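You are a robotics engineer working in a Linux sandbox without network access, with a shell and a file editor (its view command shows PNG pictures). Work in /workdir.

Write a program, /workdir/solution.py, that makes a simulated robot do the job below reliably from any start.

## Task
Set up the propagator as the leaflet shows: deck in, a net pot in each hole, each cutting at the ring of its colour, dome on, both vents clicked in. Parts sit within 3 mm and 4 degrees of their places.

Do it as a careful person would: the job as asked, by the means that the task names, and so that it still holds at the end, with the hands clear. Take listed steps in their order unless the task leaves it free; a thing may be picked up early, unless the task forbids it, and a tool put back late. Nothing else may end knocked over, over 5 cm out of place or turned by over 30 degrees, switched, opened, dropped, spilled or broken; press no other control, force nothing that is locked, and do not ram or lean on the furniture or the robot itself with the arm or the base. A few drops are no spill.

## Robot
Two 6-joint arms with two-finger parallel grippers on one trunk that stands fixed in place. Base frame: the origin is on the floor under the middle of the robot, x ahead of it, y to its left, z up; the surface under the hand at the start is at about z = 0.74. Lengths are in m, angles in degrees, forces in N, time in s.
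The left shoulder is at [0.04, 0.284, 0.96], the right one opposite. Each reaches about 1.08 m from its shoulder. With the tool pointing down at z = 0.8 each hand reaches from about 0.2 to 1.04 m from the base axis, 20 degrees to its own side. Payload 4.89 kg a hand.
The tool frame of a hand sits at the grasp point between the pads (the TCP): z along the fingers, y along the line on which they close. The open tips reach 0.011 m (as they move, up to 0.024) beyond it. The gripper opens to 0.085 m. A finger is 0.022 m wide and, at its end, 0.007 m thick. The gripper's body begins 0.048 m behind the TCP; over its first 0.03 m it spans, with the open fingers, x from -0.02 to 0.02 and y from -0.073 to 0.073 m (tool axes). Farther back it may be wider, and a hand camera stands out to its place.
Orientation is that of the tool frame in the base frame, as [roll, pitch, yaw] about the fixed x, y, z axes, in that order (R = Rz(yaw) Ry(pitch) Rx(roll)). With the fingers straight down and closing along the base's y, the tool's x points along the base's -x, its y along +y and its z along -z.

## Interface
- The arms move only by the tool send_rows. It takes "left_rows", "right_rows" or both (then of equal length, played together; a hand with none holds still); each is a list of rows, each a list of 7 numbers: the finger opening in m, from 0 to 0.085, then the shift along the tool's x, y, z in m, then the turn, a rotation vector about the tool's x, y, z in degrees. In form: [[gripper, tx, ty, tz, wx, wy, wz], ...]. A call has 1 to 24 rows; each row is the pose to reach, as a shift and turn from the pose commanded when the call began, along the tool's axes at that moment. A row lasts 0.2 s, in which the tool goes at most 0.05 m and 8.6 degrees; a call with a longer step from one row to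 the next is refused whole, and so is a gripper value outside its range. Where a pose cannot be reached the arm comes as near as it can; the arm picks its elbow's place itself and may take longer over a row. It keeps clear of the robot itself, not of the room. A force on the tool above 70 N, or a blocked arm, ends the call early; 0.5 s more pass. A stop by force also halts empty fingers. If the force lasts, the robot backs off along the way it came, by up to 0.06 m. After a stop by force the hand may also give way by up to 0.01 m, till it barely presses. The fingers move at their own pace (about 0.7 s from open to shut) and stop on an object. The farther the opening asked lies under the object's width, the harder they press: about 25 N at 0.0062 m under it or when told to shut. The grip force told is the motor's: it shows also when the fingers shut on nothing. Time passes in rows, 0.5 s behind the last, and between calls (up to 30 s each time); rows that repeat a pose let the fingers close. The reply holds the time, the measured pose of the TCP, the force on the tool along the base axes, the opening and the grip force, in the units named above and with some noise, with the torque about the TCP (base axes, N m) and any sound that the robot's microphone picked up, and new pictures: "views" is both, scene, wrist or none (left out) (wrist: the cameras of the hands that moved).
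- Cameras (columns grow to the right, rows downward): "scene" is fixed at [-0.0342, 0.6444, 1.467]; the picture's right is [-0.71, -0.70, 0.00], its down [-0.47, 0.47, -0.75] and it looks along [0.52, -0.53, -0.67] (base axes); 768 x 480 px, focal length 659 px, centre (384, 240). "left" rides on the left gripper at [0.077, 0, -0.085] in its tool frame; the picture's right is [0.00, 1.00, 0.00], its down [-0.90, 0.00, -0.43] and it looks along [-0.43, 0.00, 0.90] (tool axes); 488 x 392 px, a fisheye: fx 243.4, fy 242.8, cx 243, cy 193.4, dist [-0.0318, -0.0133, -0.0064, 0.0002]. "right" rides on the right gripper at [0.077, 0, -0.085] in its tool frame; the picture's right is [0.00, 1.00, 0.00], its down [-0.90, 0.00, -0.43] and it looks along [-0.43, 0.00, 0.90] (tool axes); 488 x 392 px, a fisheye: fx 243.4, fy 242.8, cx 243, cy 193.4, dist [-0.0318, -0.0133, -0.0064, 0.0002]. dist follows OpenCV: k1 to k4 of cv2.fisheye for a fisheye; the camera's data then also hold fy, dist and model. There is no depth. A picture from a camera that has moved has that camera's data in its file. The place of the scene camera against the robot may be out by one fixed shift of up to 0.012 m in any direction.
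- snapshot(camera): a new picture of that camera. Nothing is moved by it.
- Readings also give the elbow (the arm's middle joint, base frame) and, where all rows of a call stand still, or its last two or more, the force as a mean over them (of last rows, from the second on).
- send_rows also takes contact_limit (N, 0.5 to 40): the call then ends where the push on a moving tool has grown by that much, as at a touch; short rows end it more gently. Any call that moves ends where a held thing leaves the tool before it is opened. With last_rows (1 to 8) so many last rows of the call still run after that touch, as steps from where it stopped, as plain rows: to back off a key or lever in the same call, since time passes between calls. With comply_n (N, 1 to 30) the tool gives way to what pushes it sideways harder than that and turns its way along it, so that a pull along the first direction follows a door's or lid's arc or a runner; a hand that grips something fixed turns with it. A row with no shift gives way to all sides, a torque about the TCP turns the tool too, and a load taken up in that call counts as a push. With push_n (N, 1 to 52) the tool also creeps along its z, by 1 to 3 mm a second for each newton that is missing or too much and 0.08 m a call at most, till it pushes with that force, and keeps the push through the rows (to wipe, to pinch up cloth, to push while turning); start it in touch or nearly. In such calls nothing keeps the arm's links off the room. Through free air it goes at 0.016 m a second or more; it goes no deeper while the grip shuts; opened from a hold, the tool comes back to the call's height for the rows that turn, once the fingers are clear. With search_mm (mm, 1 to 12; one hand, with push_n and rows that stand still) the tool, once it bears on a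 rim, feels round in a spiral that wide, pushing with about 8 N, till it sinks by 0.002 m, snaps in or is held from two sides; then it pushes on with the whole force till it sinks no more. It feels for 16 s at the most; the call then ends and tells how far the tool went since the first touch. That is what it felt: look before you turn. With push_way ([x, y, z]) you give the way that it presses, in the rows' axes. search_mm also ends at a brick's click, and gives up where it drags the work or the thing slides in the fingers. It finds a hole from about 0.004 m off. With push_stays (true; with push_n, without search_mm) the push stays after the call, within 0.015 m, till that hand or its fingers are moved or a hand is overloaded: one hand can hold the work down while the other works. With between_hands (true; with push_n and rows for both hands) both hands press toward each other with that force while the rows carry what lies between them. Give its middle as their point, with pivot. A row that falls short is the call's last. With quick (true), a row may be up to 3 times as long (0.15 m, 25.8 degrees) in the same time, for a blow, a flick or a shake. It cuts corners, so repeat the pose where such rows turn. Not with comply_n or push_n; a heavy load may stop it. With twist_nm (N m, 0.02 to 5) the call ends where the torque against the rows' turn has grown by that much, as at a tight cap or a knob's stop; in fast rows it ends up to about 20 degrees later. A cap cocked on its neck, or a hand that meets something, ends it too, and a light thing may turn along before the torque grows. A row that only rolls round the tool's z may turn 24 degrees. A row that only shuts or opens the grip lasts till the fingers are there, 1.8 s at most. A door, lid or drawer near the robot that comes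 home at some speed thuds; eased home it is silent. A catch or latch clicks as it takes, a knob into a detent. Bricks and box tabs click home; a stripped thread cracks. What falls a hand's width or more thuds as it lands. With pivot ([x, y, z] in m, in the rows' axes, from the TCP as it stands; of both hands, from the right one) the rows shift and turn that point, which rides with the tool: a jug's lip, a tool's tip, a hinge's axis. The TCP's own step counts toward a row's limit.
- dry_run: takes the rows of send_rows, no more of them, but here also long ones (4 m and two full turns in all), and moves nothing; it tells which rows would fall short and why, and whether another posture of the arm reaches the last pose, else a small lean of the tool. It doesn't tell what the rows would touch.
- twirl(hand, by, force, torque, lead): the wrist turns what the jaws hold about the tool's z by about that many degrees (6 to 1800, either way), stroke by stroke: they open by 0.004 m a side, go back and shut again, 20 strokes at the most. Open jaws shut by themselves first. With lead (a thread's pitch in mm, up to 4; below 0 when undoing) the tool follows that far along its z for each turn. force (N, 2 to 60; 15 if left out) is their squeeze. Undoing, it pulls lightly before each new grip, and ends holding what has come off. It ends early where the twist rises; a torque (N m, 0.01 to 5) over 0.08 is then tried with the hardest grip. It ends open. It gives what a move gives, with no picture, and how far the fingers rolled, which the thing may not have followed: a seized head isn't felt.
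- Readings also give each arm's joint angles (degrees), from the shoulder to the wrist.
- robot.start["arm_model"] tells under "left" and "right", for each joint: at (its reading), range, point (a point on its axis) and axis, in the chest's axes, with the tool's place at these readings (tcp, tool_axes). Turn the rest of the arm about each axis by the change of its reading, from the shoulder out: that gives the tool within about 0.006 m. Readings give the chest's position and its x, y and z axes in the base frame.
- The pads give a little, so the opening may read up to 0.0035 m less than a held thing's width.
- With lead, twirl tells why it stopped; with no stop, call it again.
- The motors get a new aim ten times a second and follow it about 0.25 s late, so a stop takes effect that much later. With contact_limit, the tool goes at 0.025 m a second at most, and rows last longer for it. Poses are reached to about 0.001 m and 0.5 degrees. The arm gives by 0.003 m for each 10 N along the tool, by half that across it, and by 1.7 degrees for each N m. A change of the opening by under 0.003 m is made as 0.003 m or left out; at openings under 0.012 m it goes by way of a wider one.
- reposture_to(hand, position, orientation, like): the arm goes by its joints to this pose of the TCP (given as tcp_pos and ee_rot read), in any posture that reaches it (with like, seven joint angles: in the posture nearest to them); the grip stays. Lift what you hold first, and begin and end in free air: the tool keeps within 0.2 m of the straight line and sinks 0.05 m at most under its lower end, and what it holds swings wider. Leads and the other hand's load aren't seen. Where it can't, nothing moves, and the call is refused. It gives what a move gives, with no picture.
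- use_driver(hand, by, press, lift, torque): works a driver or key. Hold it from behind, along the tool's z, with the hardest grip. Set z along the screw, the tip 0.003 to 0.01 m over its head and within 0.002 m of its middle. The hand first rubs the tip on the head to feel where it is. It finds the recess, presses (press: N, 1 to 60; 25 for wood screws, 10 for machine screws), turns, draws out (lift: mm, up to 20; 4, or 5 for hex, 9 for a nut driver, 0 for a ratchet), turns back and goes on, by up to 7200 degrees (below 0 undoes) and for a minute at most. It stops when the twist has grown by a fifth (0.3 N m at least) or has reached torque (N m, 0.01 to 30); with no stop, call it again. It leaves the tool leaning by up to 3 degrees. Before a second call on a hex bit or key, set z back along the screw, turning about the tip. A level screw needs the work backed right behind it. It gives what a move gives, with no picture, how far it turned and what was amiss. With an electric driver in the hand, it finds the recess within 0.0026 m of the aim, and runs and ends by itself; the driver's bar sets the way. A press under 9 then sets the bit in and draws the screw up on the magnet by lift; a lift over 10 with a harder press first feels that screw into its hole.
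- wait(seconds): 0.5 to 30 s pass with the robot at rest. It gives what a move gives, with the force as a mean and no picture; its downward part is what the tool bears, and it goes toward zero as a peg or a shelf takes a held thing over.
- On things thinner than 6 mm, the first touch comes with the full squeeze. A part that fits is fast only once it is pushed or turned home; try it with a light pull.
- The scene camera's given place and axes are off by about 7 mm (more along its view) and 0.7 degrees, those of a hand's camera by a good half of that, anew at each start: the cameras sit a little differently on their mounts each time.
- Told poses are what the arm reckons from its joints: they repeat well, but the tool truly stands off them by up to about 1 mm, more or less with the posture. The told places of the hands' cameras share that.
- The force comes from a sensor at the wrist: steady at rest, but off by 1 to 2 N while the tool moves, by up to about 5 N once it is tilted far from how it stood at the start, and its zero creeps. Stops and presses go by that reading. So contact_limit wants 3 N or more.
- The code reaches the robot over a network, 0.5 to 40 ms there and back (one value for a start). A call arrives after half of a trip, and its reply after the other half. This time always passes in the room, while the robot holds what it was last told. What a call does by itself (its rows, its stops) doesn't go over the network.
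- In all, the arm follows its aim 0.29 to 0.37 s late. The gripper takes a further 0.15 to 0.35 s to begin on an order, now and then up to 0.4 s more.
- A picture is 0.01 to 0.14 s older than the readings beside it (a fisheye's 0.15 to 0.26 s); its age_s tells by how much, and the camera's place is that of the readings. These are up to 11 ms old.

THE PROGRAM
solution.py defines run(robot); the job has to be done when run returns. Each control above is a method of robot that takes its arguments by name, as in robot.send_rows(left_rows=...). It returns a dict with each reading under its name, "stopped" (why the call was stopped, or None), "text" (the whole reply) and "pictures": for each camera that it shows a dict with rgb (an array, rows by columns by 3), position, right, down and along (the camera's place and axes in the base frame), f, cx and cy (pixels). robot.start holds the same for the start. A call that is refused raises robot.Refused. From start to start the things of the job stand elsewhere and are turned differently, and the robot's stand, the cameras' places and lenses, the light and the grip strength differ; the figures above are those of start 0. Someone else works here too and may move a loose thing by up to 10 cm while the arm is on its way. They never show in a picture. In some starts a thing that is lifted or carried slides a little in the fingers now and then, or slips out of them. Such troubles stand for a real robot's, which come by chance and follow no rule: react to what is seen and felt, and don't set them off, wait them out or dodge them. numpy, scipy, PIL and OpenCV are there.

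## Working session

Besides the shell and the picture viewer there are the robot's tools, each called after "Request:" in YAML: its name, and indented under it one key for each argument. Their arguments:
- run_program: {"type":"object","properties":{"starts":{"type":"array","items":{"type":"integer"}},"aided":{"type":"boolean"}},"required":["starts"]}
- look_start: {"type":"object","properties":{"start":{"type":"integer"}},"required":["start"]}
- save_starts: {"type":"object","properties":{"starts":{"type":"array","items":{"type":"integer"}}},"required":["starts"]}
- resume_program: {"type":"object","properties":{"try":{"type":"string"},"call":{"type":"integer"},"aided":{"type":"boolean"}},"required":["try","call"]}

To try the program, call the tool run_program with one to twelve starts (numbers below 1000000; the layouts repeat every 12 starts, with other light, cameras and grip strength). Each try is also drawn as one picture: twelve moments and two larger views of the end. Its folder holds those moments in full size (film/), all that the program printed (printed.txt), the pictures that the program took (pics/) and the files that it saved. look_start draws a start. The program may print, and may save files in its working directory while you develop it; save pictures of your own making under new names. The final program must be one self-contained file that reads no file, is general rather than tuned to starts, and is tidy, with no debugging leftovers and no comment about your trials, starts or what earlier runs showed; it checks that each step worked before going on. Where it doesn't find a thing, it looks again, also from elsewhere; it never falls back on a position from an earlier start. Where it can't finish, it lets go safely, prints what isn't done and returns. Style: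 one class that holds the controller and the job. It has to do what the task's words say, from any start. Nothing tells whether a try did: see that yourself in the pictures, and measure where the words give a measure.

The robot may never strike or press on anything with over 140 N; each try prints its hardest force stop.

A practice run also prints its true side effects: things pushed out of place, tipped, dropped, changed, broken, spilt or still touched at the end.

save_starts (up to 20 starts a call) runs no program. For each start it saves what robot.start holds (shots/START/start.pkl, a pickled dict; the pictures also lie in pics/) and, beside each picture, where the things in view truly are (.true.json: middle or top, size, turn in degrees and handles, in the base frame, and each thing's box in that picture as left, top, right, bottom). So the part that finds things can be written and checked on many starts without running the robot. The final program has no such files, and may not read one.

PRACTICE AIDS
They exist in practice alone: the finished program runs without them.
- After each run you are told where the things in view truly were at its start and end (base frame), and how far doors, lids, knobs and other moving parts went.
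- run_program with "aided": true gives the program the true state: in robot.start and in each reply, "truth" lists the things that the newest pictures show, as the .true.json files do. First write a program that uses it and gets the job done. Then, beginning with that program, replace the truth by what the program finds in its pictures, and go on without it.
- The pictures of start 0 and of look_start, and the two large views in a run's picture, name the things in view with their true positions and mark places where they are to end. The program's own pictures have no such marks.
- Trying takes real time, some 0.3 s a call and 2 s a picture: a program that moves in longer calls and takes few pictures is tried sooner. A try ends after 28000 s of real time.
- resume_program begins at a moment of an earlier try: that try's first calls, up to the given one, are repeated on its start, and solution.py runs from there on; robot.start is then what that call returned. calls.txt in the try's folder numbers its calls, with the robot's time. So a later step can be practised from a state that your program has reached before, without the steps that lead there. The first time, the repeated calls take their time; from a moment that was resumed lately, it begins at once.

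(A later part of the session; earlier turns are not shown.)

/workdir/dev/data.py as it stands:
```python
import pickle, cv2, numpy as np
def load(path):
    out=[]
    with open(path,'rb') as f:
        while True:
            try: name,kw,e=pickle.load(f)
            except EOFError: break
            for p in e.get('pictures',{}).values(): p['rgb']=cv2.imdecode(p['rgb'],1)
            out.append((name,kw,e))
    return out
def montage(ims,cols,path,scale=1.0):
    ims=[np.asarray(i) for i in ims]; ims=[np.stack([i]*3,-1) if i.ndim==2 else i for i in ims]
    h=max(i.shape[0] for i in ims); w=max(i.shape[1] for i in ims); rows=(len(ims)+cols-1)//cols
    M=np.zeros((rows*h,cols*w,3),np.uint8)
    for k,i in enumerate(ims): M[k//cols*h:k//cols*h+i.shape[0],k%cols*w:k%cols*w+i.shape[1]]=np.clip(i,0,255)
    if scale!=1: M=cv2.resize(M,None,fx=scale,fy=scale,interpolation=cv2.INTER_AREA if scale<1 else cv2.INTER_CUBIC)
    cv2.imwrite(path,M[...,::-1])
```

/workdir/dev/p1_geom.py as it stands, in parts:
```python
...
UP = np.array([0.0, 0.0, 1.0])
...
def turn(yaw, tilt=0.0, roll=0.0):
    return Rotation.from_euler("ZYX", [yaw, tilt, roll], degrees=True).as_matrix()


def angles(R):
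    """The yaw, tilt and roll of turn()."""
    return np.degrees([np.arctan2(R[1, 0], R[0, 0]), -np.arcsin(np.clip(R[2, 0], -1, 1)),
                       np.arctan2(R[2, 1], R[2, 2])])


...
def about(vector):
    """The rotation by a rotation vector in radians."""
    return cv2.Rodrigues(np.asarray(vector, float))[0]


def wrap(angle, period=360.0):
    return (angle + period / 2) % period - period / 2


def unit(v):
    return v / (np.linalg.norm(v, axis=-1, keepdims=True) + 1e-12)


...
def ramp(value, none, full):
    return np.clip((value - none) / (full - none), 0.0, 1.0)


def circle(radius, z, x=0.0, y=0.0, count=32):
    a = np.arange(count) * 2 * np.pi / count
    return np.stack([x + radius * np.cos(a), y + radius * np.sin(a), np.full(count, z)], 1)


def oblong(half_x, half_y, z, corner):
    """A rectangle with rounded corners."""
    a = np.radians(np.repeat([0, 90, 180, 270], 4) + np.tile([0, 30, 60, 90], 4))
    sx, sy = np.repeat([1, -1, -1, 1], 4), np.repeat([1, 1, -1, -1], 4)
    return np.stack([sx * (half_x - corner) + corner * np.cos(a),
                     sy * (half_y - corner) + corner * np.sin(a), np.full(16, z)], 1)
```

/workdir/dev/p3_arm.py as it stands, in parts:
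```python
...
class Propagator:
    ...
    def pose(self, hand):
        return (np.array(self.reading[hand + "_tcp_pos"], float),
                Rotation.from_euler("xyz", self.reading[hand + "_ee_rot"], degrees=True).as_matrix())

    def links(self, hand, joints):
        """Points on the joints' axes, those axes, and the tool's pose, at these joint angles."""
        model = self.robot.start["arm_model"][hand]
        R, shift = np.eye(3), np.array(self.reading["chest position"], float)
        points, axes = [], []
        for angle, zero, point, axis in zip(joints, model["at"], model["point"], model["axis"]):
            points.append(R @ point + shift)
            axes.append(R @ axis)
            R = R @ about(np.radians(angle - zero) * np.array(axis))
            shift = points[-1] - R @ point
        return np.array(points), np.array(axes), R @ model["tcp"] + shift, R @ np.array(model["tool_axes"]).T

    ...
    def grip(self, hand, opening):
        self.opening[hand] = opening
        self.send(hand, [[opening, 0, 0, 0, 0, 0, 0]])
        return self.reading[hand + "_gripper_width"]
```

```bash
cd /workdir/dev; cat > p2a_parts.py <<'EOF'


def stack(*levels):
    """Circles, given by radius and height, round the z axis."""
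    return np.vstack([circle(radius, z) for radius, z in levels])


def dense(loop, spacing=0.004):
    """Evenly spaced points along a closed line."""
    loop = np.vstack([loop, loop[:1]])
    run = np.r_[0, np.cumsum(np.linalg.norm(np.diff(loop, axis=0), axis=1))]
    stops = np.linspace(0, run[-1], max(int(run[-1] / spacing), 8), endpoint=False)
    return np.stack([np.interp(stops, run, column) for column in loop.T], 1)


def patch(a, b, c, d, count=5):
    """Points that cover a four-cornered face."""
    u, v = (np.indices((count, count)).reshape(2, -1, 1) / (count - 1))
    return (1 - u) * ((1 - v) * a + v * b) + u * ((1 - v) * d + v * c)


def placed(part, points):
    """Points of a part's frame, in the base frame."""
    return points @ part.R.T + part.p


# ---------------------------------------------------------------- the parts

COLOURS = ("lime", "marbled", "purple")
RINGS = {"lime": 0.06, "marbled": 0.0, "purple": -0.06}
HOLES = [(colour, np.array([x, y, 0.005])) for colour, x in RINGS.items() for y in (-0.033, 0.033)]
VENT_HOLES = [np.array([x, 0.0, 0.098]) for x in (-0.058, 0.058)]
DECK_SEAT, DOME_SEAT = 0.042, 0.047                  # over the base's foot
SINKS = {"pot": 0.036, "cutting": 0.032, "vent": 0.007}  # from a hole's top to the foot of its part
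LEAVES = np.vstack([patch(*np.array(leaf) / 1000) for leaf in (
    [(0, 1, 64), (3, 12, 74), (22, 2, 93), (3, -12, 74)],
    [(-1, 1, 72), (-4, 13, 85), (-23, -1.5, 102), (-4, -13, 85)],
    [(0, 1, 78), (6, -1, 90), (2.7, 6, 103), (-6, -1, 90))[:0] or
    [(0, 1, 78), (6, -1, 90), (2.7, 6, 103), (-6, -1, 90)])])
EOF
cat > p2a_parts.py <<'EOF'


def stack(*levels):
    """Circles, given by radius and height, round the z axis."""
    return np.vstack([circle(radius, z) for radius, z in levels])


def dense(loop, spacing=0.004):
    """Evenly spaced points along a closed line."""
    loop = np.vstack([loop, loop[:1]])
    run = np.r_[0, np.cumsum(np.linalg.norm(np.diff(loop, axis=0), axis=1))]
    stops = np.linspace(0, run[-1], max(int(run[-1] / spacing), 8), endpoint=False)
    return np.stack([np.interp(stops, run, column) for column in loop.T], 1)


def patch(a, b, c, d, count=5):
    """Points that cover a four-cornered face."""
    u, v = np.indices((count, count)).reshape(2, -1, 1) / (count - 1)
    return (1 - u) * ((1 - v) * a + v * b) + u * ((1 - v) * d + v * c)


def placed(part, points):
    """Points of a part's frame, in the base frame."""
    return points @ part.R.T + part.p


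# ---------------------------------------------------------------- the parts

RINGS = {"lime": 0.06, "marbled": 0.0, "purple": -0.06}
HOLES = [(colour, np.array([x, y, 0.005])) for colour, x in RINGS.items() for y in (-0.033, 0.033)]
VENT_HOLES = [np.array([x, 0.0, 0.098]) for x in (-0.058, 0.058)]
LEAVES = np.vstack([patch(*np.array(leaf) / 1000) for leaf in (
    [(0, 1, 64), (3, 12, 74), (22, 2, 93), (3, -12, 74)],
    [(-1, 1, 72), (-4, 13, 85), (-23, -1.5, 102), (-4, -13, 85)],
    [(0, 1, 78), (6, -1, 90), (2.7, 6, 103), (-6, -1, 90)])])
PLATE, FIN = oblong(0.098, 0.068, 0.005, 0.004), oblong(0.044, 0.003, 0.027, 0.001)
RIM, HANDLE = oblong(0.1025, 0.0725, 0.057, 0.006), oblong(0.022, 0.007, 0.12, 0.002)

# pieces: convex bodies whose outlines are fitted, each with its colour
# marks: points that show a colour (weight > 0) or do not (weight < 0), all about one height
# skin: points that the hand keeps clear of
SHAPES = {
    "base": Record(
        pieces=[("green", np.vstack([RIM, RIM * [1, 1, 0]]))], middle=0.057, period=180,
        marks=[("green", dense(RIM * [0.92, 0.9, 1], 0.01), 1), ("green", dense(RIM * [1.2, 1.3, 1], 0.01), -1)],
        skin=np.vstack([dense(RIM), dense(oblong(0.1, 0.07, 0.057, 0.004)), dense(RIM * [1, 1, 0.5], 0.01)])),
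    "deck": Record(
        pieces=[(colour, circle(0.0273, z, x, y)) for colour, (x, y, z) in HOLES], middle=0.005, period=360,
        marks=[(colour, circle(radius, z, x, y, 16), weight / 4) for colour, (x, y, z) in HOLES
               for radius, weight in ((0.0245, 1), (0.0125, -0.5), (0.032, -0.5)) if colour != "marbled"],
        skin=np.vstack([dense(PLATE, 0.008), dense(FIN), dense(FIN * [1, 1, 0.5])])),
    "dome": Record(
        pieces=[("green", np.vstack([HANDLE, HANDLE - 0.022 * UP]))], middle=0.11, period=180,
        marks=[("green", dense(HANDLE * [0.8, 0.4, 1]), 1), ("green", dense(HANDLE * [1.6, 3, 1]), -1)],
        skin=np.vstack([dense(oblong(0.098 - 0.05 * z, 0.068 - 0.05 * z, z, 0.004), 0.008) for z in (0, 0.05, 0.098)]
                       + [dense(HANDLE), dense(HANDLE - 0.011 * UP)])),
    "pot": Record(
        pieces=[("black", stack((0.022, 0.036), (0.022, 0.039))), ("black", stack((0.0143, 0), (0.019, 0.036)))],
        middle=0.023, period=1,
        marks=[("black", stack((0.005, 0.023), (0.013, 0.023)), 1), ("black", circle(0.032, 0.023), -0.6)],
        skin=stack((0.0143, 0), (0.0167, 0.018), (0.022, 0.036), (0.022, 0.039))),
    "cutting": Record(
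        pieces=[("brown", stack((0.0115, 0), (0.0153, 0.044)))], middle=0.024, period=1,
        marks=[("brown", stack((0.004, 0.024), (0.009, 0.024)), 1), ("brown", circle(0.03, 0.024), -0.6)],
        skin=np.vstack([stack((0.0115, 0), (0.0134, 0.022), (0.0153, 0.044)), LEAVES])),
    "vent": Record(
        pieces=[("orange", stack((0.016, 0.007), (0.016, 0.019)))], middle=0.013, period=1,
        marks=[("orange", stack((0.008, 0.013), (0.013, 0.013)), 1), ("orange", circle(0.026, 0.013), -1)],
        skin=stack((0.00875, 0), (0.016, 0.007), (0.016, 0.019))),
}

# How well a pixel shows each colour, from its brightness and two hues. The board reads 1, 0, 0.
COLOURS = {
    "green": lambda light, red, yellow: ramp(red, -0.12, -0.22) * ramp(yellow, 0.7, 0.5),
    "lime": lambda light, red, yellow: ramp(red, 0.0, -0.07) * ramp(yellow + red, 0.02, 0.12),
    "marbled": lambda light, red, yellow: ramp(light, 0.6, 1.3),
    "purple": lambda light, red, yellow: ramp(red, 0.03, 0.12) * ramp(yellow, -0.15, -0.3),
    "leaf": lambda light, red, yellow: np.maximum(ramp(yellow - 3 * red, 0.15, 0.35) * ramp(red, 0.04, -0.02),
                                                  ramp(yellow, -0.15, -0.3)),
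    "black": lambda light, red, yellow: ramp(light, 0.62, 0.42) * ramp(np.hypot(red, yellow), 0.26, 0.16),
    "brown": lambda light, red, yellow: (ramp(light, 0.72, 0.56) * ramp(red, 0.08, 0.15)
                                         * ramp(yellow, -0.08, 0.0) * ramp(yellow - red, 0.16, 0.06)),
    "orange": lambda light, red, yellow: ramp(light, 0.45, 0.6) * ramp(red - 0.35 * np.abs(yellow), 0.06, 0.12),
}


# ---------------------------------------------------------------- the hand

def tips(opening):
    """How far the fingertips reach beyond the TCP."""
    return float(np.interp(opening, [0, 0.03, 0.044, 0.06, 0.085], [0.0243, 0.024, 0.0223, 0.0194, 0.0113]))


def hand_bars(opening):
    """One half of the hand as rounded bars: two ends (y, z), a radius, and the span in x. The pad is first."""
    pad, end = opening / 2, tips(opening)
    joint, heel = (pad + 0.007, end - 0.0445), (pad + 0.025, end - 0.046)
    elbow = (np.interp(opening, [0, 0.032, 0.085], [0.055, 0.061, 0.067]),
             np.interp(opening, [0, 0.032, 0.085], [-0.064, -0.07, -0.085]))
    return np.array([[*a, *b, radius, low, high] for a, b, radius, low, high in (
        ((pad + 0.0035, end - 0.003), (pad + 0.0035, end - 0.034), 0.0035, -0.011, 0.011),
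        ((pad + 0.009, end - 0.009), (pad + 0.009, end - 0.044), 0.0045, -0.011, 0.011),
        (joint, (0.014, -0.077), 0.006, -0.019, 0.019),
        (joint, heel, 0.006, -0.014, 0.014),
        (heel, elbow, 0.006, -0.014, 0.014),
        ((0, -0.054), (0.011, -0.054), 0.006, -0.02, 0.02),
        ((0.011, -0.054), (0.035, -0.078), 0.006, -0.02, 0.02),
        ((0, -0.082), (0.035, -0.082), 0.012, -0.032, 0.032),
        ((0, -0.097), (0.008, -0.097), 0.018, -0.056, 0.1),
        ((0, -0.125), (0, -0.25), 0.04, -0.04, 0.04))])


def gap(points, bars):
    """The least distance of points (in the tool's frame) from the hand; below zero inside it."""
    if not len(points):
        return 1.0
    flat = np.stack([np.abs(points[:, 1]), points[:, 2]], 1)[:, None] - bars[:, :2]
    along = bars[:, 2:4] - bars[:, :2]
    share = np.clip((flat * along).sum(2) / (along ** 2).sum(1), 0, 1)
    across = np.linalg.norm(flat - share[..., None] * along, axis=2) - bars[:, 4]
    beside = np.maximum(bars[:, 5] - points[:, :1], points[:, :1] - bars[:, 6])
    outside = np.hypot(np.maximum(across, 0), np.maximum(beside, 0))
    return float((outside + np.minimum(np.maximum(across, beside), 0)).min())


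def hand_corners(opening):
    """The corners of a box round each bar of the whole hand."""
    return np.array([[(x, side * (y + dy), z + dz) for x in bar[5:] for y, z in (bar[:2], bar[2:4])
                      for dy in (-bar[4], bar[4]) for dz in (-bar[4], bar[4])]
                     for bar in hand_bars(opening) for side in (-1, 1)])
EOF
cat > p2b_sight.py <<'EOF'


# ---------------------------------------------------------------- pictures

def new_view(picture):
    """A hand camera's picture, with the camera's told place."""
    u, _, vt = np.linalg.svd(np.array([picture["right"], picture["down"], picture["along"]], float).T)
    view = Record(told_p=np.array(picture["position"], float), told_R=u @ vt, lens=np.array(picture["dist"], float),
                  focus=np.array([picture["f"], picture["fy"]]), centre=np.array([picture["cx"], picture["cy"]]),
                  rgb=cv2.GaussianBlur(np.asarray(picture["rgb"], np.float32), (0, 0), 0.6), shows={})
    view.seen = np.zeros(view.rgb.shape[:2], np.float32)
    cv2.circle(view.seen, tuple(int(c) for c in view.centre), int(0.93 * picture["f"]), 1, -1)
    view.seen[:3] = view.seen[-3:] = 0
    return view


def mount(view, offset):
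    """Sets the camera's true place from its offset (shift and turn) on the hand."""
    view.p, view.R = view.told_p + view.told_R @ offset[:3], view.told_R @ about(offset[3:])


def project(view, points):
    local = (points - view.p) @ view.R
    off = np.hypot(local[..., 0], local[..., 1]) + 1e-12
    angle = np.minimum(np.arctan2(off, local[..., 2]), 1.3)
    square, k = angle * angle, view.lens
    bent = angle * (1 + square * (k[0] + square * (k[1] + square * (k[2] + square * k[3]))))
    return view.centre + view.focus * local[..., :2] * (bent / off)[..., None]


def sample(image, pixels):
    grid = pixels.astype(np.float32).reshape(-1, pixels.shape[-2], 2)
    return cv2.remap(image, grid, None, cv2.INTER_LINEAR).reshape(pixels.shape[:-1] + image.shape[2:])


def hide(view, points, margin=4):
    """Marks what a convex body covers as not seen."""
    hull = cv2.convexHull(project(view, points).astype(np.int32))
    cv2.fillConvexPoly(view.seen, hull, 0)
    cv2.polylines(view.seen, [hull], True, 0, 2 * margin)


def board_tint(view, points):
    """The colour of the board, which is the most common bright one at these points."""
    pixels = project(view, points)
    rgb = sample(view.rgb, pixels)[sample(view.seen, pixels) > 0.99]
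    low, high = np.percentile(rgb.sum(1), [50, 85])
    tint = np.median(rgb[(rgb.sum(1) >= low) & (rgb.sum(1) <= high)], 0)
    return tint / tint.mean()


def balance(view, tint):
    """Takes the camera's colour cast and exposure out of a picture."""
    rgb = view.rgb / tint
    light = rgb.mean(2)
    plain = (view.seen > 0) & (np.ptp(rgb, axis=2) < 0.12 * light)
    view.rgb = rgb / np.percentile(light[plain if plain.sum() > 2000 else view.seen > 0], 80)


def hues(rgb):
    light = rgb.mean(-1)
    return light, (rgb[..., 0] - rgb[..., 1]) / (light + 0.1), (rgb[..., 1] - rgb[..., 2]) / (light + 0.1)


def shows(view, colour):
    if colour not in view.shows:
        view.shows[colour] = COLOURS[colour](*hues(view.rgb)).astype(np.float32)
    return view.shows[colour]


def shown(views, colour, points, least=1):
    """How well each point shows a colour, as a mean over the views that see it."""
    total = count = 0
    for view in views:
        pixels = project(view, points)
        seen = sample(view.seen, pixels)
        total, count = total + seen * sample(shows(view, colour), pixels), count + seen
    return total / np.maximum(count, least)


def search(views, kind, area, foot, least=0.3):
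    """Where in an area (two corners) a part with its foot at that height may be; the best comes first."""
    shape, cell = SHAPES[kind], 0.002
    xs, ys = (np.arange(low, high, cell) for low, high in zip(*area))
    grid = np.stack([*np.meshgrid(xs, ys, indexing="ij"), np.full((len(xs), len(ys)), foot + shape.middle)], -1)
    maps = {colour: shown(views, colour, grid, min(len(views), 2)) for colour in {mark[0] for mark in shape.marks}}
    half = int(max(np.linalg.norm(points[:, :2], axis=1).max() for _, points, _ in shape.marks) / cell) + 2
    yaws, scores = np.arange(0, shape.period, 6), []
    for yaw in yaws:
        kernels = {colour: np.zeros((2 * half + 1,) * 2, np.float32) for colour in maps}
        for colour, points, weight in shape.marks:
            cells = np.round(points @ turn(yaw).T / cell).astype(int) + half
            np.add.at(kernels[colour], (cells[:, 0], cells[:, 1]), weight / len(points))
        scores.append(sum(cv2.filter2D(maps[c], -1, kernels[c], borderType=cv2.BORDER_CONSTANT) for c in maps))
    best, yaw = cv2.GaussianBlur(np.max(scores, 0), (0, 0), 1), yaws[np.argmax(scores, 0)]
    peaks = np.argwhere((best > least) & (best == cv2.dilate(best, np.ones((19, 19), np.uint8))))
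    found = [Record(kind=kind, p=np.array([xs[i], ys[j], foot]), R=turn(yaw[i, j]), score=best[i, j]) for i, j in peaks]
    return sorted(found, key=lambda part: -part.score)[:16]


# ---------------------------------------------------------------- fitting outlines

def outline(corners, eye):
    """Points round the outline of a convex body as seen from a place, in order."""
    ahead = unit(corners.mean(0) - eye)
    side = unit(np.cross(ahead, np.eye(3)[np.argmin(np.abs(ahead))]))
    local = (corners - eye) @ np.array([side, np.cross(ahead, side), ahead]).T
    order = cv2.convexHull((1000 * local[:, :2] / local[:, 2:]).astype(np.float32), returnPoints=False).ravel()
    return dense(corners[order], max(0.0025, np.ptp(corners, axis=0).max() / 40))


def edges(view, part, reach):
    """Points of a part's outline, their normals in the picture, and how far along them (pixels) the edge is."""
    loops = [(colour, outline(corners, (view.p - part.p) @ part.R)) for colour, corners in SHAPES[part.kind].pieces]
    flat = [project(view, placed(part, points)) for _, points in loops]
    steps, rows = np.arange(-reach - 2, reach + 2.1, 0.5), []
    for (colour, points), pixels in zip(loops, flat):
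        along = unit(np.roll(pixels, -1, 0) - np.roll(pixels, 1, 0))
        normals = along[:, ::-1] * [1, -1]
        lines = pixels[:, None] + normals[:, None] * steps[:, None]
        usable = sample(view.seen, pixels[:, None] + normals[:, None] * [[-3], [3]]).min(1) > 0.99
        if part.kind == "pot":
            other = flat[pixels is flat[0]].astype(np.float32)
            usable &= [cv2.pointPolygonTest(other, point, False) < 0 for point in (pixels + 1.5 * normals).tolist()]
        rgb = sum(sample(view.rgb, lines + shift * along[:, None]) for shift in (-1, 0, 1)) / 3
        inside = COLOURS[colour](*hues(rgb))
        contrast = np.linalg.norm(rgb[:, 6:-2] - rgb[:, 2:-6], axis=2)
        fall = ramp(inside[:, :-8] - inside[:, 8:], 0.05, 0.5) * sample(view.seen, lines[:, 4:-4])
        if part.kind == "cutting":
            leaf = sample(shows(view, "leaf"), lines)
            fall *= 1 - leaf[:, 8:]
            usable &= leaf[:, len(steps) // 2 - 4:len(steps) // 2 + 5].max(1) < 0.5
        strength = np.sqrt(contrast) * fall * np.exp(-0.5 * (steps[4:-4] / (1.5 * reach)) ** 2)
        each, best = np.arange(len(points)), strength.argmax(1)
        near = np.clip(best[:, None] + np.arange(-2, 3), 1, contrast.shape[1] - 2)
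        top = near[each, contrast[each[:, None], near].argmax(1)]
        a, b, c = (contrast[each, top + shift] for shift in (-1, 0, 1))
        offsets = steps[4:-4][top] + 0.5 * np.clip(0.5 * (a - c) / np.minimum(a - 2 * b + c, -1e-6), -1, 1)
        offsets[(strength[each, best] < 0.05) | (b < 0.04)] = np.nan
        rows.append(np.c_[points, normals, offsets][usable])
    rows = np.vstack(rows)
    return rows[:, :3], rows[:, 3:5], rows[:, 5]


def fit(views, part, shift=0.01, swing=10.0, axes=np.eye(3), reaches=(7, 5, 3, 2, 2), offset=None):
    """The part, moved so that its outline lies on the edges in the views.

    shift and swing tell how far it may be off, along and about the axes. Where the camera's offset
    is given, that is fitted too. The result's share is how much of the outline was found.
    """
    part = Record(**vars(part))
    middle = SHAPES[part.kind].middle * UP
    spread = np.r_[np.ones(3) * shift, np.radians(np.ones(3) * swing), 0.3,
                   [1e-7] * 6 if offset is None else [0.006] * 3 + [0.01] * 3]
    total = np.zeros(13)                    # pose, the edges' bias in pixels, and the camera's offset
    for reach in reaches:
        rows, misses = [], []
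        for view in views:
            points, normals, offsets = edges(view, part, reach)
            points = placed(part, points)
            moved = project(view, points + 1e-5 * np.eye(4, 3)[:, None])
            slopes = ((moved[:3] - moved[3]) * normals).sum(2).T / 1e-5
            rows.append(np.c_[slopes @ axes, np.cross(points - placed(part, middle), slopes) @ axes, np.ones(len(points)),
                              -slopes @ view.R, -np.cross(points - view.p, slopes) @ view.R])
            misses.append(offsets - total[6])
        J, miss = np.vstack(rows) * spread, np.concatenate(misses)
        J, wanted, step = J[~np.isnan(miss)], miss[~np.isnan(miss)], np.zeros(13)
        for scale in (1.0, 0.6, 0.35, 0.3):
            weight = 1.5 / (1 + ((wanted - J @ step) / (scale * reach)) ** 2) ** 2
            step = np.linalg.solve(J.T @ (J * weight[:, None]) + np.eye(13), J.T @ (weight * wanted) - total / spread)
        part.count, part.share = len(miss), (np.abs(wanted - J @ step) < 0.9).sum() / max(len(miss), 20)
        step *= spread
        total += step
        centre = placed(part, middle) + axes @ step[:3]
        part.R = about(axes @ step[3:6]) @ part.R
        part.p = centre - part.R @ middle
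        if offset is not None:
            offset += step[7:]
            for view in views:
                mount(view, offset)
    return part
EOF
cat > off.py <<'EOF'
"""offline loader: execs the parts"""
import pickle, sys, time
from data import *
exec(''.join(open('/workdir/dev/'+f).read() for f in ('p1_geom.py','p2a_parts.py','p2b_sight.py')))
np.set_printoptions(linewidth=220,suppress=True)
GRID=np.stack([*np.meshgrid(np.linspace(.42,.66,25),np.linspace(-.4,.4,80)),np.full((80,25),.745)],-1)
def mkview(hand,pic,e,off,tint=None):
    v=new_view(pic); mount(v,off)
    p=np.array(e[hand+'_tcp_pos']); R=Rotation.from_euler('xyz',e[hand+'_ee_rot'],degrees=True).as_matrix()
    for box in hand_corners(e[hand+'_gripper_width'])[:16]: hide(v,box@R.T+p)
    v.tint=board_tint(v,GRID) if tint is None else tint
    balance(v,v.tint); v.raw=pic['rgb']; return v
def overlay(v,parts,scale=3,half=40,centre=None,reach=2):
    c=project(v,placed(parts[0],SHAPES[parts[0].kind].middle*UP)) if centre is None else np.array(centre,float)
    M=np.array([[scale,0,scale*(half-c[0])],[0,scale,scale*(half-c[1])]])
    im=cv2.warpAffine(np.clip(v.rgb*200*(0.6+0.4*v.seen[...,None]),0,255).astype(np.uint8),M,(int(2*half*scale),)*2,flags=cv2.INTER_CUBIC)
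    def dot(u,col):
        u=M[:,:2]@u+M[:,2]; cv2.circle(im,(int(u[0]*16),int(u[1]*16)),14,col,-1,cv2.LINE_AA,4)
    for part in parts:
        P,n,o=edges(v,part,reach); uv=project(v,placed(part,P))
        for u,a,b in zip(uv,n,o): dot(u,(0,255,0) if abs(b)<0.9 else (255,0,0))
        if part.kind=='cutting':
            for u in project(v,placed(part,LEAVES)): dot(u,(0,200,255))
    return im
EOF
cat > t3.py <<'EOF'
from off import *
D=pickle.load(open('/tmp/D.pkl','rb')); OFF=pickle.load(open('/tmp/OFF.pkl','rb'))
print({t['name']:t['size'] for t in D[12]['truth']})
ims=[]; OUT={}
for s in D:
    t0=time.time(); off=np.zeros(6); P=D[s]['pics']
    v0=mkview(*P[0],off); vs=[v0]+[mkview(*p,off,v0.tint) for p in P[1:11]]
    T={t['name']:t for t in D[s]['truth']}; t=T['grey cell deck']
    c=search(vs[:1],'deck',((.3,-.65),(.85,.65)),.749,0.1)
    d=fit(vs[:5],c[0],swing=(.05,.05,10),offset=off,reaches=(8,8,6,4,3,2,2))
    for v in vs: mount(v,off)
    cb=search(vs[:1],'base',((.3,-.65),(.85,.65)),.749,0.1); b=fit(vs[5:7],cb[0],swing=(.05,.05,10),shift=(.02,.02,.003),reaches=(12,8,5,3,2,2)); tb=T['green propagator base']
    print(s,np.round([x.score for x in c[:3]],2),'off',((off-OFF[s][:6])[:3]*1e3).round(1),'err',((d.p-[*t['centre'][:2],.749])*1e3).round(1),wrap(angles(d.R)[0]-t['yaw'],180).round(1),round(d.share,2),
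      '| base',np.round([x.score for x in cb[:2]],2),((b.p-[*tb['centre'][:2],.749])*1e3).round(1),wrap(angles(b.R)[0]-tb['yaw'],180).round(1),round(b.share,2),round(time.time()-t0,1))
    OUT[s]=dict(off=off,deck=d,base=b)
    if s in(13,23): ims+=[overlay(vs[1],[d],2,110),overlay(vs[5],[b],2,110),overlay(vs[6],[b],2,110),cv2.resize(np.clip(vs[6].rgb*200*(0.5+0.5*vs[6].seen[...,None]),0,255),(440,353))]
pickle.dump({s:{k:(vars(v) if k!='off' else v) for k,v in o.items()} for s,o in OUT.items()},open('/tmp/OUT.pkl','wb'))
montage(ims,4,'/tmp/m.png')
EOF
export OMP_NUM_THREADS=1 OPENBLAS_NUM_THREADS=1; timeout 500 python t3.py
```

```text
{'green propagator base': [0.205, 0.145, 0.057], 'grey cell deck': [0.196, 0.136, 0.027], 'black net pot': [0.044, 0.042, 0.039], 'lime cutting': [0.047, 0.031, 0.104], 'marbled cutting': [0.047, 0.031, 0.104], 'purple cutting': [0.047, 0.031, 0.104], 'clear propagator dome': [0.196, 0.136, 0.12], 'orange air vent': [0.032, 0.032, 0.019]}
12 [0.64 0.37 0.35] off [0.1 0.2 0.1] err [0.7 0.5 0.3] 0.1 0.98 | base [0.99] [ 1.4  0.5 -2.2] 0.4 0.9 2.1
13 [0.71 0.39 0.38] off [0.2 0.  0. ] err [ 0.7 -1.8  0.3] 0.3 0.98 | base [0.95] [ 2.1 -1.5 -3.1] 0.5 0.93 1.9
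14 [0.88 0.45 0.45] off [ 0.3  0.1 -0. ] err [-0.2  0.7  0.1] 0.5 0.98 | base [0.98] [ 0.7  0.5 -2.6] 0.5 0.84 2.0
15 [0.83 0.42 0.42] off [ 0.  -0.1 -0.1] err [0.6 0.4 0.1] 0.1 0.98 | base [0.99] [ 1.7  0.6 -2.8] 0.2 0.79 1.9
16 [0.76 0.4  0.39] off [ 0.2 -0.1  0. ] err [ 0.6  0.3 -0.4] 0.4 0.98 | base [0.99] [ 1.7  0.4 -2.3] 0.5 0.95 1.9
17 [0.86 0.46 0.43] off [-0.2  0.2  0. ] err [-0.5  0.8  0.5] 0.0 0.98 | base [0.8] [  1.7 -14.7  -1.4] -0.2 0.46 2.0
18 [0.7  0.4  0.38] off [-0.2  0.1 -0.2] err [-1.6  0.   0.4] -0.1 0.98 | base [1.] [-1.  -0.3 -1.2] -0.1 0.83 2.0
19 [0.85 0.45 0.43] off [ 0.  -0.1  0.1] err [ 1.4 -0.3  0.5] 0.6 0.97 | base [0.85] [ 2.7 -1.2 -1.7] 0.1 0.91 1.8
20 [0.83 0.44 0.42] off [ 0.1  0.1 -0.1] err [ 0.  -0.9  0.4] 0.4 0.98 | base [0.99] [ 1.3 -1.1 -1.7] 0.5 0.83 1.9
21 [0.83 0.45 0.44] off [-0.1  0.1 -0.1] err [-0.9 -1.3  0.5] 0.4 0.99 | base [0.83 0.56] [-1.1 -1.7 -1.7] 0.2 0.9 1.9
22 [0.71 0.41 0.4 ] off [-0.   0.1 -0. ] err [0.5 0.3 0.5] 0.0 0.98 | base [0.86] [ 1.9 -0.5 -2. ] -0.3 0.9 1.9
23 [0.83 0.42 0.42] off [-0.2  0.   0.1] err [0.5 0.5 0.2] 0.1 0.98 | base [0.95] [ 1.3  0.2 -2.3] 0.1 0.91 1.9
```

View /tmp/m.png

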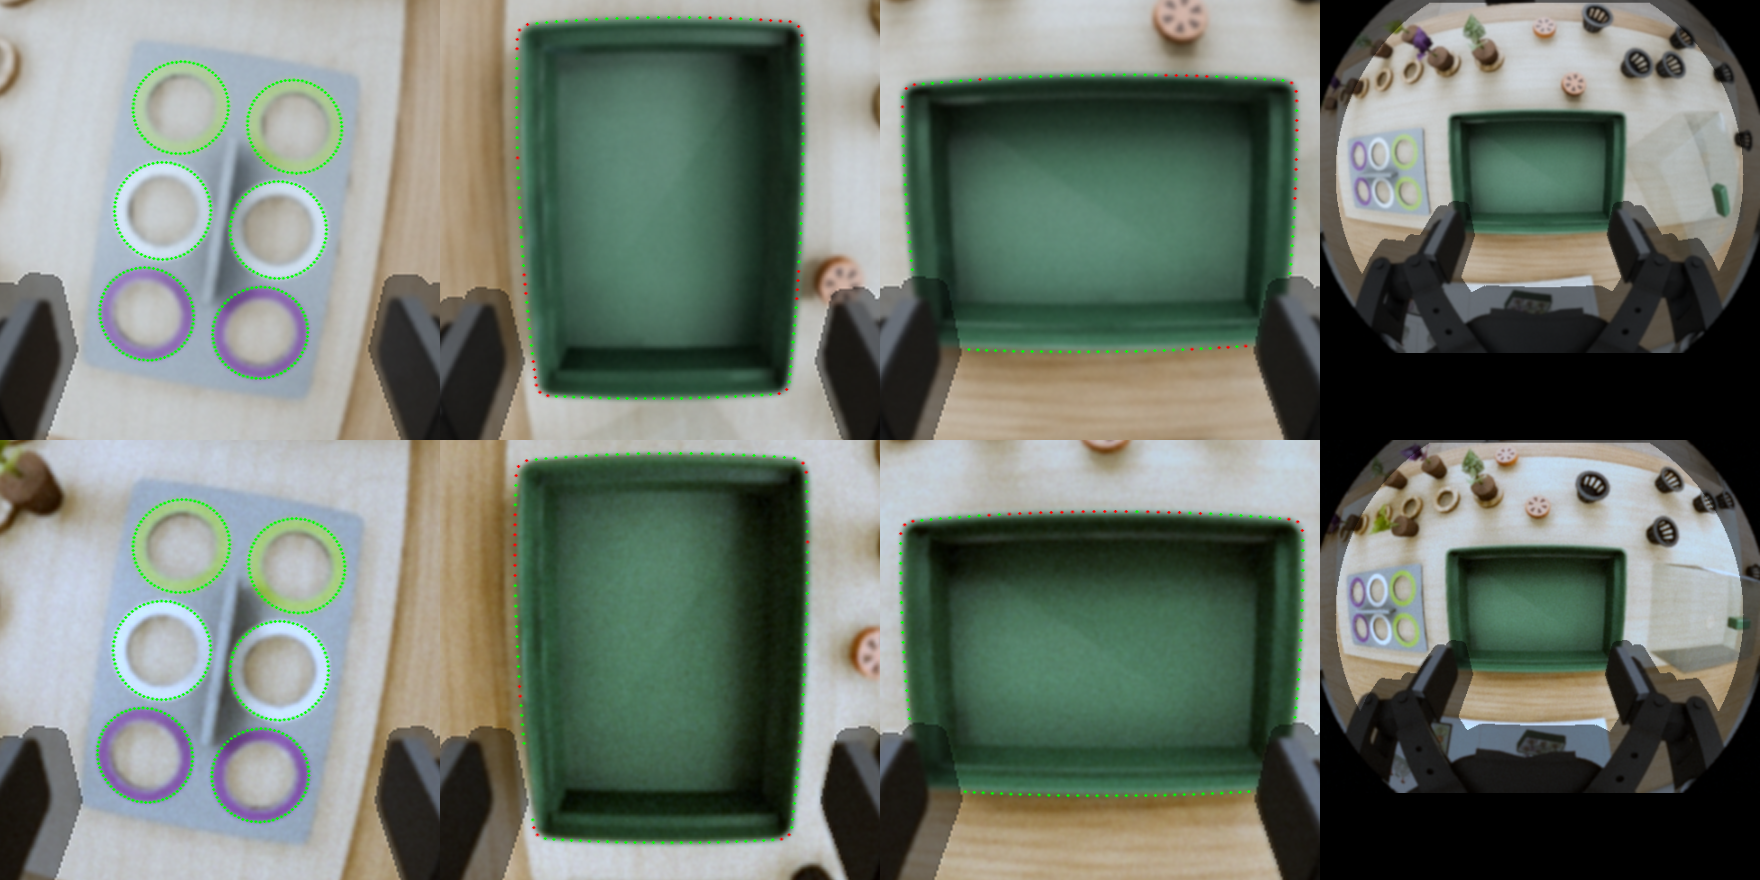

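```bash
cd /workdir/dev; cat > t4.py <<'EOF'
from off import *
D=pickle.load(open('/tmp/D.pkl','rb')); OUT=pickle.load(open('/tmp/OUT.pkl','rb'))
rows=[]
for s in D:
    if s==17: continue
    off=OUT[s]['off']; P=D[s]['pics']; v0=mkview(*P[0],off); b=Record(**OUT[s]['base']); d=Record(**OUT[s]['deck'])
    tb=[t for t in D[s]['truth'] if 'base' in t['name']][0]
    line=[]
    for i in (5,6,7):
        v=mkview(*P[i],off,v0.tint); b.p[2]=d.p[2]
        f=fit([v],b,swing=(.01,.01,3),shift=(.005,.005,1e-5),reaches=(4,3,3,3))
        pts,n,o=edges(v,f,3)
        if f.R[1,0]<0: pts=pts*[-1,-1,1]
        top=pts[:,2]>.05
        side=[np.nanmedian(o[m&top]) if (m&top).sum()>2 else np.nan for m in (pts[:,0]>.1015,pts[:,0]<-.1015,pts[:,1]>.0715,pts[:,1]<-.0715,(abs(pts[:,0])>.097)&(abs(pts[:,1])>.067))]
        line+=[*((f.p[:2]-tb['centre'][:2])*1e3),wrap(angles(f.R)[0]-tb['yaw'],180),f.share,*side]
    rows.append(line); print(s,np.round(line,1))
print(np.nanmean(rows,0).round(2))
v=mkview(*D[18]['pics'][6],OUT[18]['off']); v2=mkview(*D[18]['pics'][7],OUT[18]['off'])
montage([cv2.resize(x.raw[y:y+110,130:370],None,fx=3.5,fy=3.5,interpolation=cv2.INTER_CUBIC)*1.5 for x,y in ((v,100),(v2,215))],2,'/tmp/m.png')
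EOF
export OMP_NUM_THREADS=1 OPENBLAS_NUM_THREADS=1; timeout 500 python t4.py 2>/dev/null
```

```text
12 [ 1.   0.3  0.2  0.9 -1.3 -1.2 -1.1 -1.1 -1.9  1.2  0.5  0.4  1.  -1.  -1.  -1.  -1.  -1.8  2.   1.8  0.1  1.   nan -0.2  nan  nan  nan]
13 [ 2.1 -1.7  0.4  0.9 -1.6 -1.6 -1.4 -1.3 -2.6  1.7 -2.   0.5  0.9 -1.5 -1.5 -1.5 -1.5 -2.9  2.3  0.4  0.3  1.   nan -0.4  nan  nan  nan]
14 [ 0.9  0.3  0.6  0.9 -0.9 -1.  -0.9 -1.1 -2.1  0.4  0.4  0.2  0.9 -1.  -0.9 -1.5 -1.3 -2.5  1.3  2.5  0.6  1.   nan -0.2  nan  nan  nan]
15 [ 1.9  0.3  0.3  0.9 -0.7 -0.8 -0.8 -0.8 -1.9  1.   0.5 -0.4  0.8 -1.  -1.1 -1.1 -1.1 -3.   2.9  1.8  0.2  1.   nan -0.4  nan  nan  nan]
16 [ 1.6  0.1  0.5  0.9 -1.2 -1.1 -1.  -1.  -2.2  1.5  0.2  0.4  1.  -1.1 -1.1 -1.3 -1.5 -3.   2.2  1.9  0.3  1.   nan -0.3  nan  nan  nan]
18 [-1.4 -0.5 -0.2  0.9 -0.8 -0.8 -1.3 -1.2 -1.4 -0.9 -0.3 -0.1  0.9 -0.7 -0.7 -1.4 -1.2 -3.  -0.3  0.6 -0.2  1.   nan -0.1  nan  nan  nan]
19 [ 2.6 -1.4  0.1  0.9 -1.1 -1.  -1.1 -1.1 -2.   2.5 -1.3 -0.2  0.9 -0.9 -0.8 -1.1 -1.  -1.9  3.6  0.5  0.1  1.   nan -0.   nan  nan  nan]
20 [ 1.1 -1.3  0.4  0.9 -1.  -1.  -0.7 -0.8 -1.7  1.  -1.1  0.4  0.9 -1.  -0.9 -1.8 -1.6 -2.6  1.9  0.2  0.4  1.   nan -0.1  nan  nan  nan]
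21 [-1.3 -2.1  0.1  0.9 -0.9 -0.9 -1.  -1.  -1.6 -1.4 -1.6  0.2  0.9 -0.8 -0.8 -0.9 -0.8 -1.4 -0.1 -0.3  0.4  1.   nan -0.2  nan  nan  nan]
22 [ 1.9 -0.8 -0.3  0.9 -1.  -1.  -0.8 -0.9 -1.8  1.6 -0.5 -0.4  0.9 -1.  -1.  -1.4 -1.3 -2.3  2.8  0.1 -0.2  1.   nan -0.2  nan  nan  nan]
23 [ 1.1 -0.   0.2  0.9 -1.2 -1.2 -1.2 -1.1 -2.3  1.2  0.2  0.1  0.9 -1.3 -1.3 -1.4 -1.4 -3.   1.9  1.6  0.4  1.   nan -0.2  nan  nan  nan]
[ 1.03 -0.61  0.22  0.92 -1.07 -1.04 -1.02 -1.03 -1.95  0.88 -0.46  0.09  0.89 -1.02 -1.01 -1.3  -1.24 -2.49  1.87  1.    0.21  0.99   nan -0.22   nan   nan   nan]
```

View /tmp/m.png

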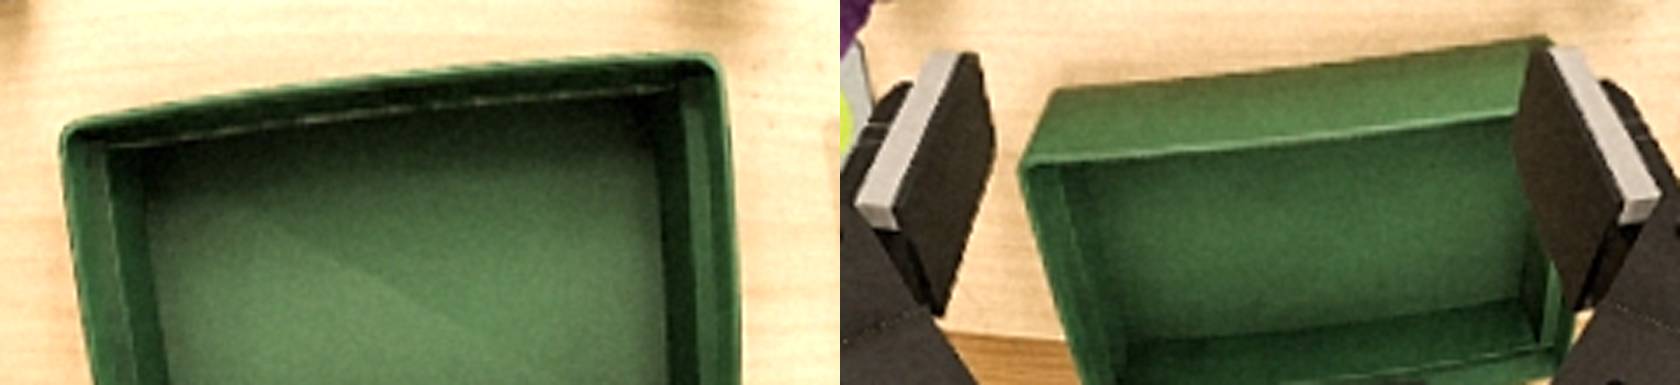

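```bash
cd /workdir/dev; export OMP_NUM_THREADS=1 OPENBLAS_NUM_THREADS=1; sed -i 's/contrast = np.linalg.norm(rgb\[:, 6:-2\] - rgb\[:, 2:-6\], axis=2)/contrast = np.linalg.norm(rgb[:, 6:-2] ** 2 - rgb[:, 2:-6] ** 2, axis=2)/' p2b_sight.py; timeout 500 python t4.py 2>/dev/null | tail -1; timeout 500 python t3.py | tail -12;  sed -i 's/\*\* 2 - rgb\[:, 2:-6\] \*\* 2/** 3 - rgb[:, 2:-6] ** 3/' p2b_sight.py; timeout 500 python t4.py 2>/dev/null | tail -1
```

```text
[ 0.71 -0.46  0.19  0.95 -0.62 -0.59 -0.51 -0.52 -1.36  0.44 -0.38  0.19  0.96 -0.61 -0.61 -0.72 -0.75 -1.5   1.63  0.56  0.2   0.99   nan -0.11   nan   nan   nan]
12 [0.64 0.37 0.35] off [ 0.2 -0.   0.2] err [0.8 0.6 0.2] 0.2 0.98 | base [0.98] [ 0.9  0.6 -1.1] 0.3 0.94 1.9
13 [0.71 0.39 0.38] off [ 0.1 -0.1  0.1] err [ 0.8 -1.7  0.3] 0.3 0.98 | base [0.95] [ 1.7 -1.6 -2. ] 0.5 0.97 1.8
14 [0.88 0.45 0.45] off [ 0.3 -0.1 -0. ] err [-0.2  0.7  0.1] 0.6 0.98 | base [0.98] [ 0.3  0.6 -1.6] 0.7 0.89 1.9
15 [0.83 0.42 0.42] off [ 0.  -0.2  0. ] err [ 0.6  0.4 -0. ] 0.2 0.98 | base [0.99] [ 1.3  0.8 -2.5] 0.3 0.93 1.8
16 [0.76 0.4  0.39] off [ 0.1 -0.1  0.1] err [ 0.6  0.3 -0.4] 0.5 0.98 | base [0.99] [ 1.2  0.4 -1.6] 0.7 0.98 1.6
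17 [0.86 0.46 0.43] off [-0.1 -0.1  0.1] err [-0.5  0.8  0.4] 0.1 0.98 | base [0.79] [  1.8 -20.   -0.1] -0.1 0.51 1.6
18 [0.7  0.4  0.38] off [-0.1 -0.  -0.3] err [-1.6 -0.   0.3] -0.0 0.97 | base [1.] [-1.5 -0.2 -0.1] -0.1 0.91 1.6
19 [0.85 0.45 0.43] off [ 0.4 -0.4  0.2] err [ 1.5 -0.3  0.4] 0.6 0.97 | base [0.85] [ 2.4 -1.2 -1. ] -0.0 0.96 1.6
20 [0.83 0.44 0.42] off [ 0.1 -0.1 -0. ] err [ 0.  -0.9  0.3] 0.5 0.98 | base [0.99] [ 0.9 -1.  -1.1] 0.6 0.89 1.7
21 [0.83 0.45 0.44] off [ 0.1 -0.1 -0.1] err [-0.9 -1.4  0.5] 0.4 0.98 | base [0.83 0.56] [-1.2 -1.6 -1.5] 0.3 0.91 1.7
22 [0.71 0.41 0.4 ] off [ 0.  -0.1  0.1] err [0.5 0.3 0.4] 0.1 0.98 | base [0.86] [ 1.5 -0.4 -1.4] -0.3 0.97 1.9
23 [0.83 0.42 0.42] off [-0.2 -0.3  0.2] err [0.6 0.5 0.1] 0.1 0.98 | base [0.95] [ 0.8  0.3 -1.2] 0.2 0.97 1.9
[ 0.61 -0.4   0.25  0.95 -0.34 -0.33 -0.23 -0.23 -1.02  0.32 -0.35  0.25  0.97 -0.33 -0.35 -0.44 -0.5  -1.11  1.49  0.42  0.3   0.98   nan -0.06   nan   nan   nan]
```

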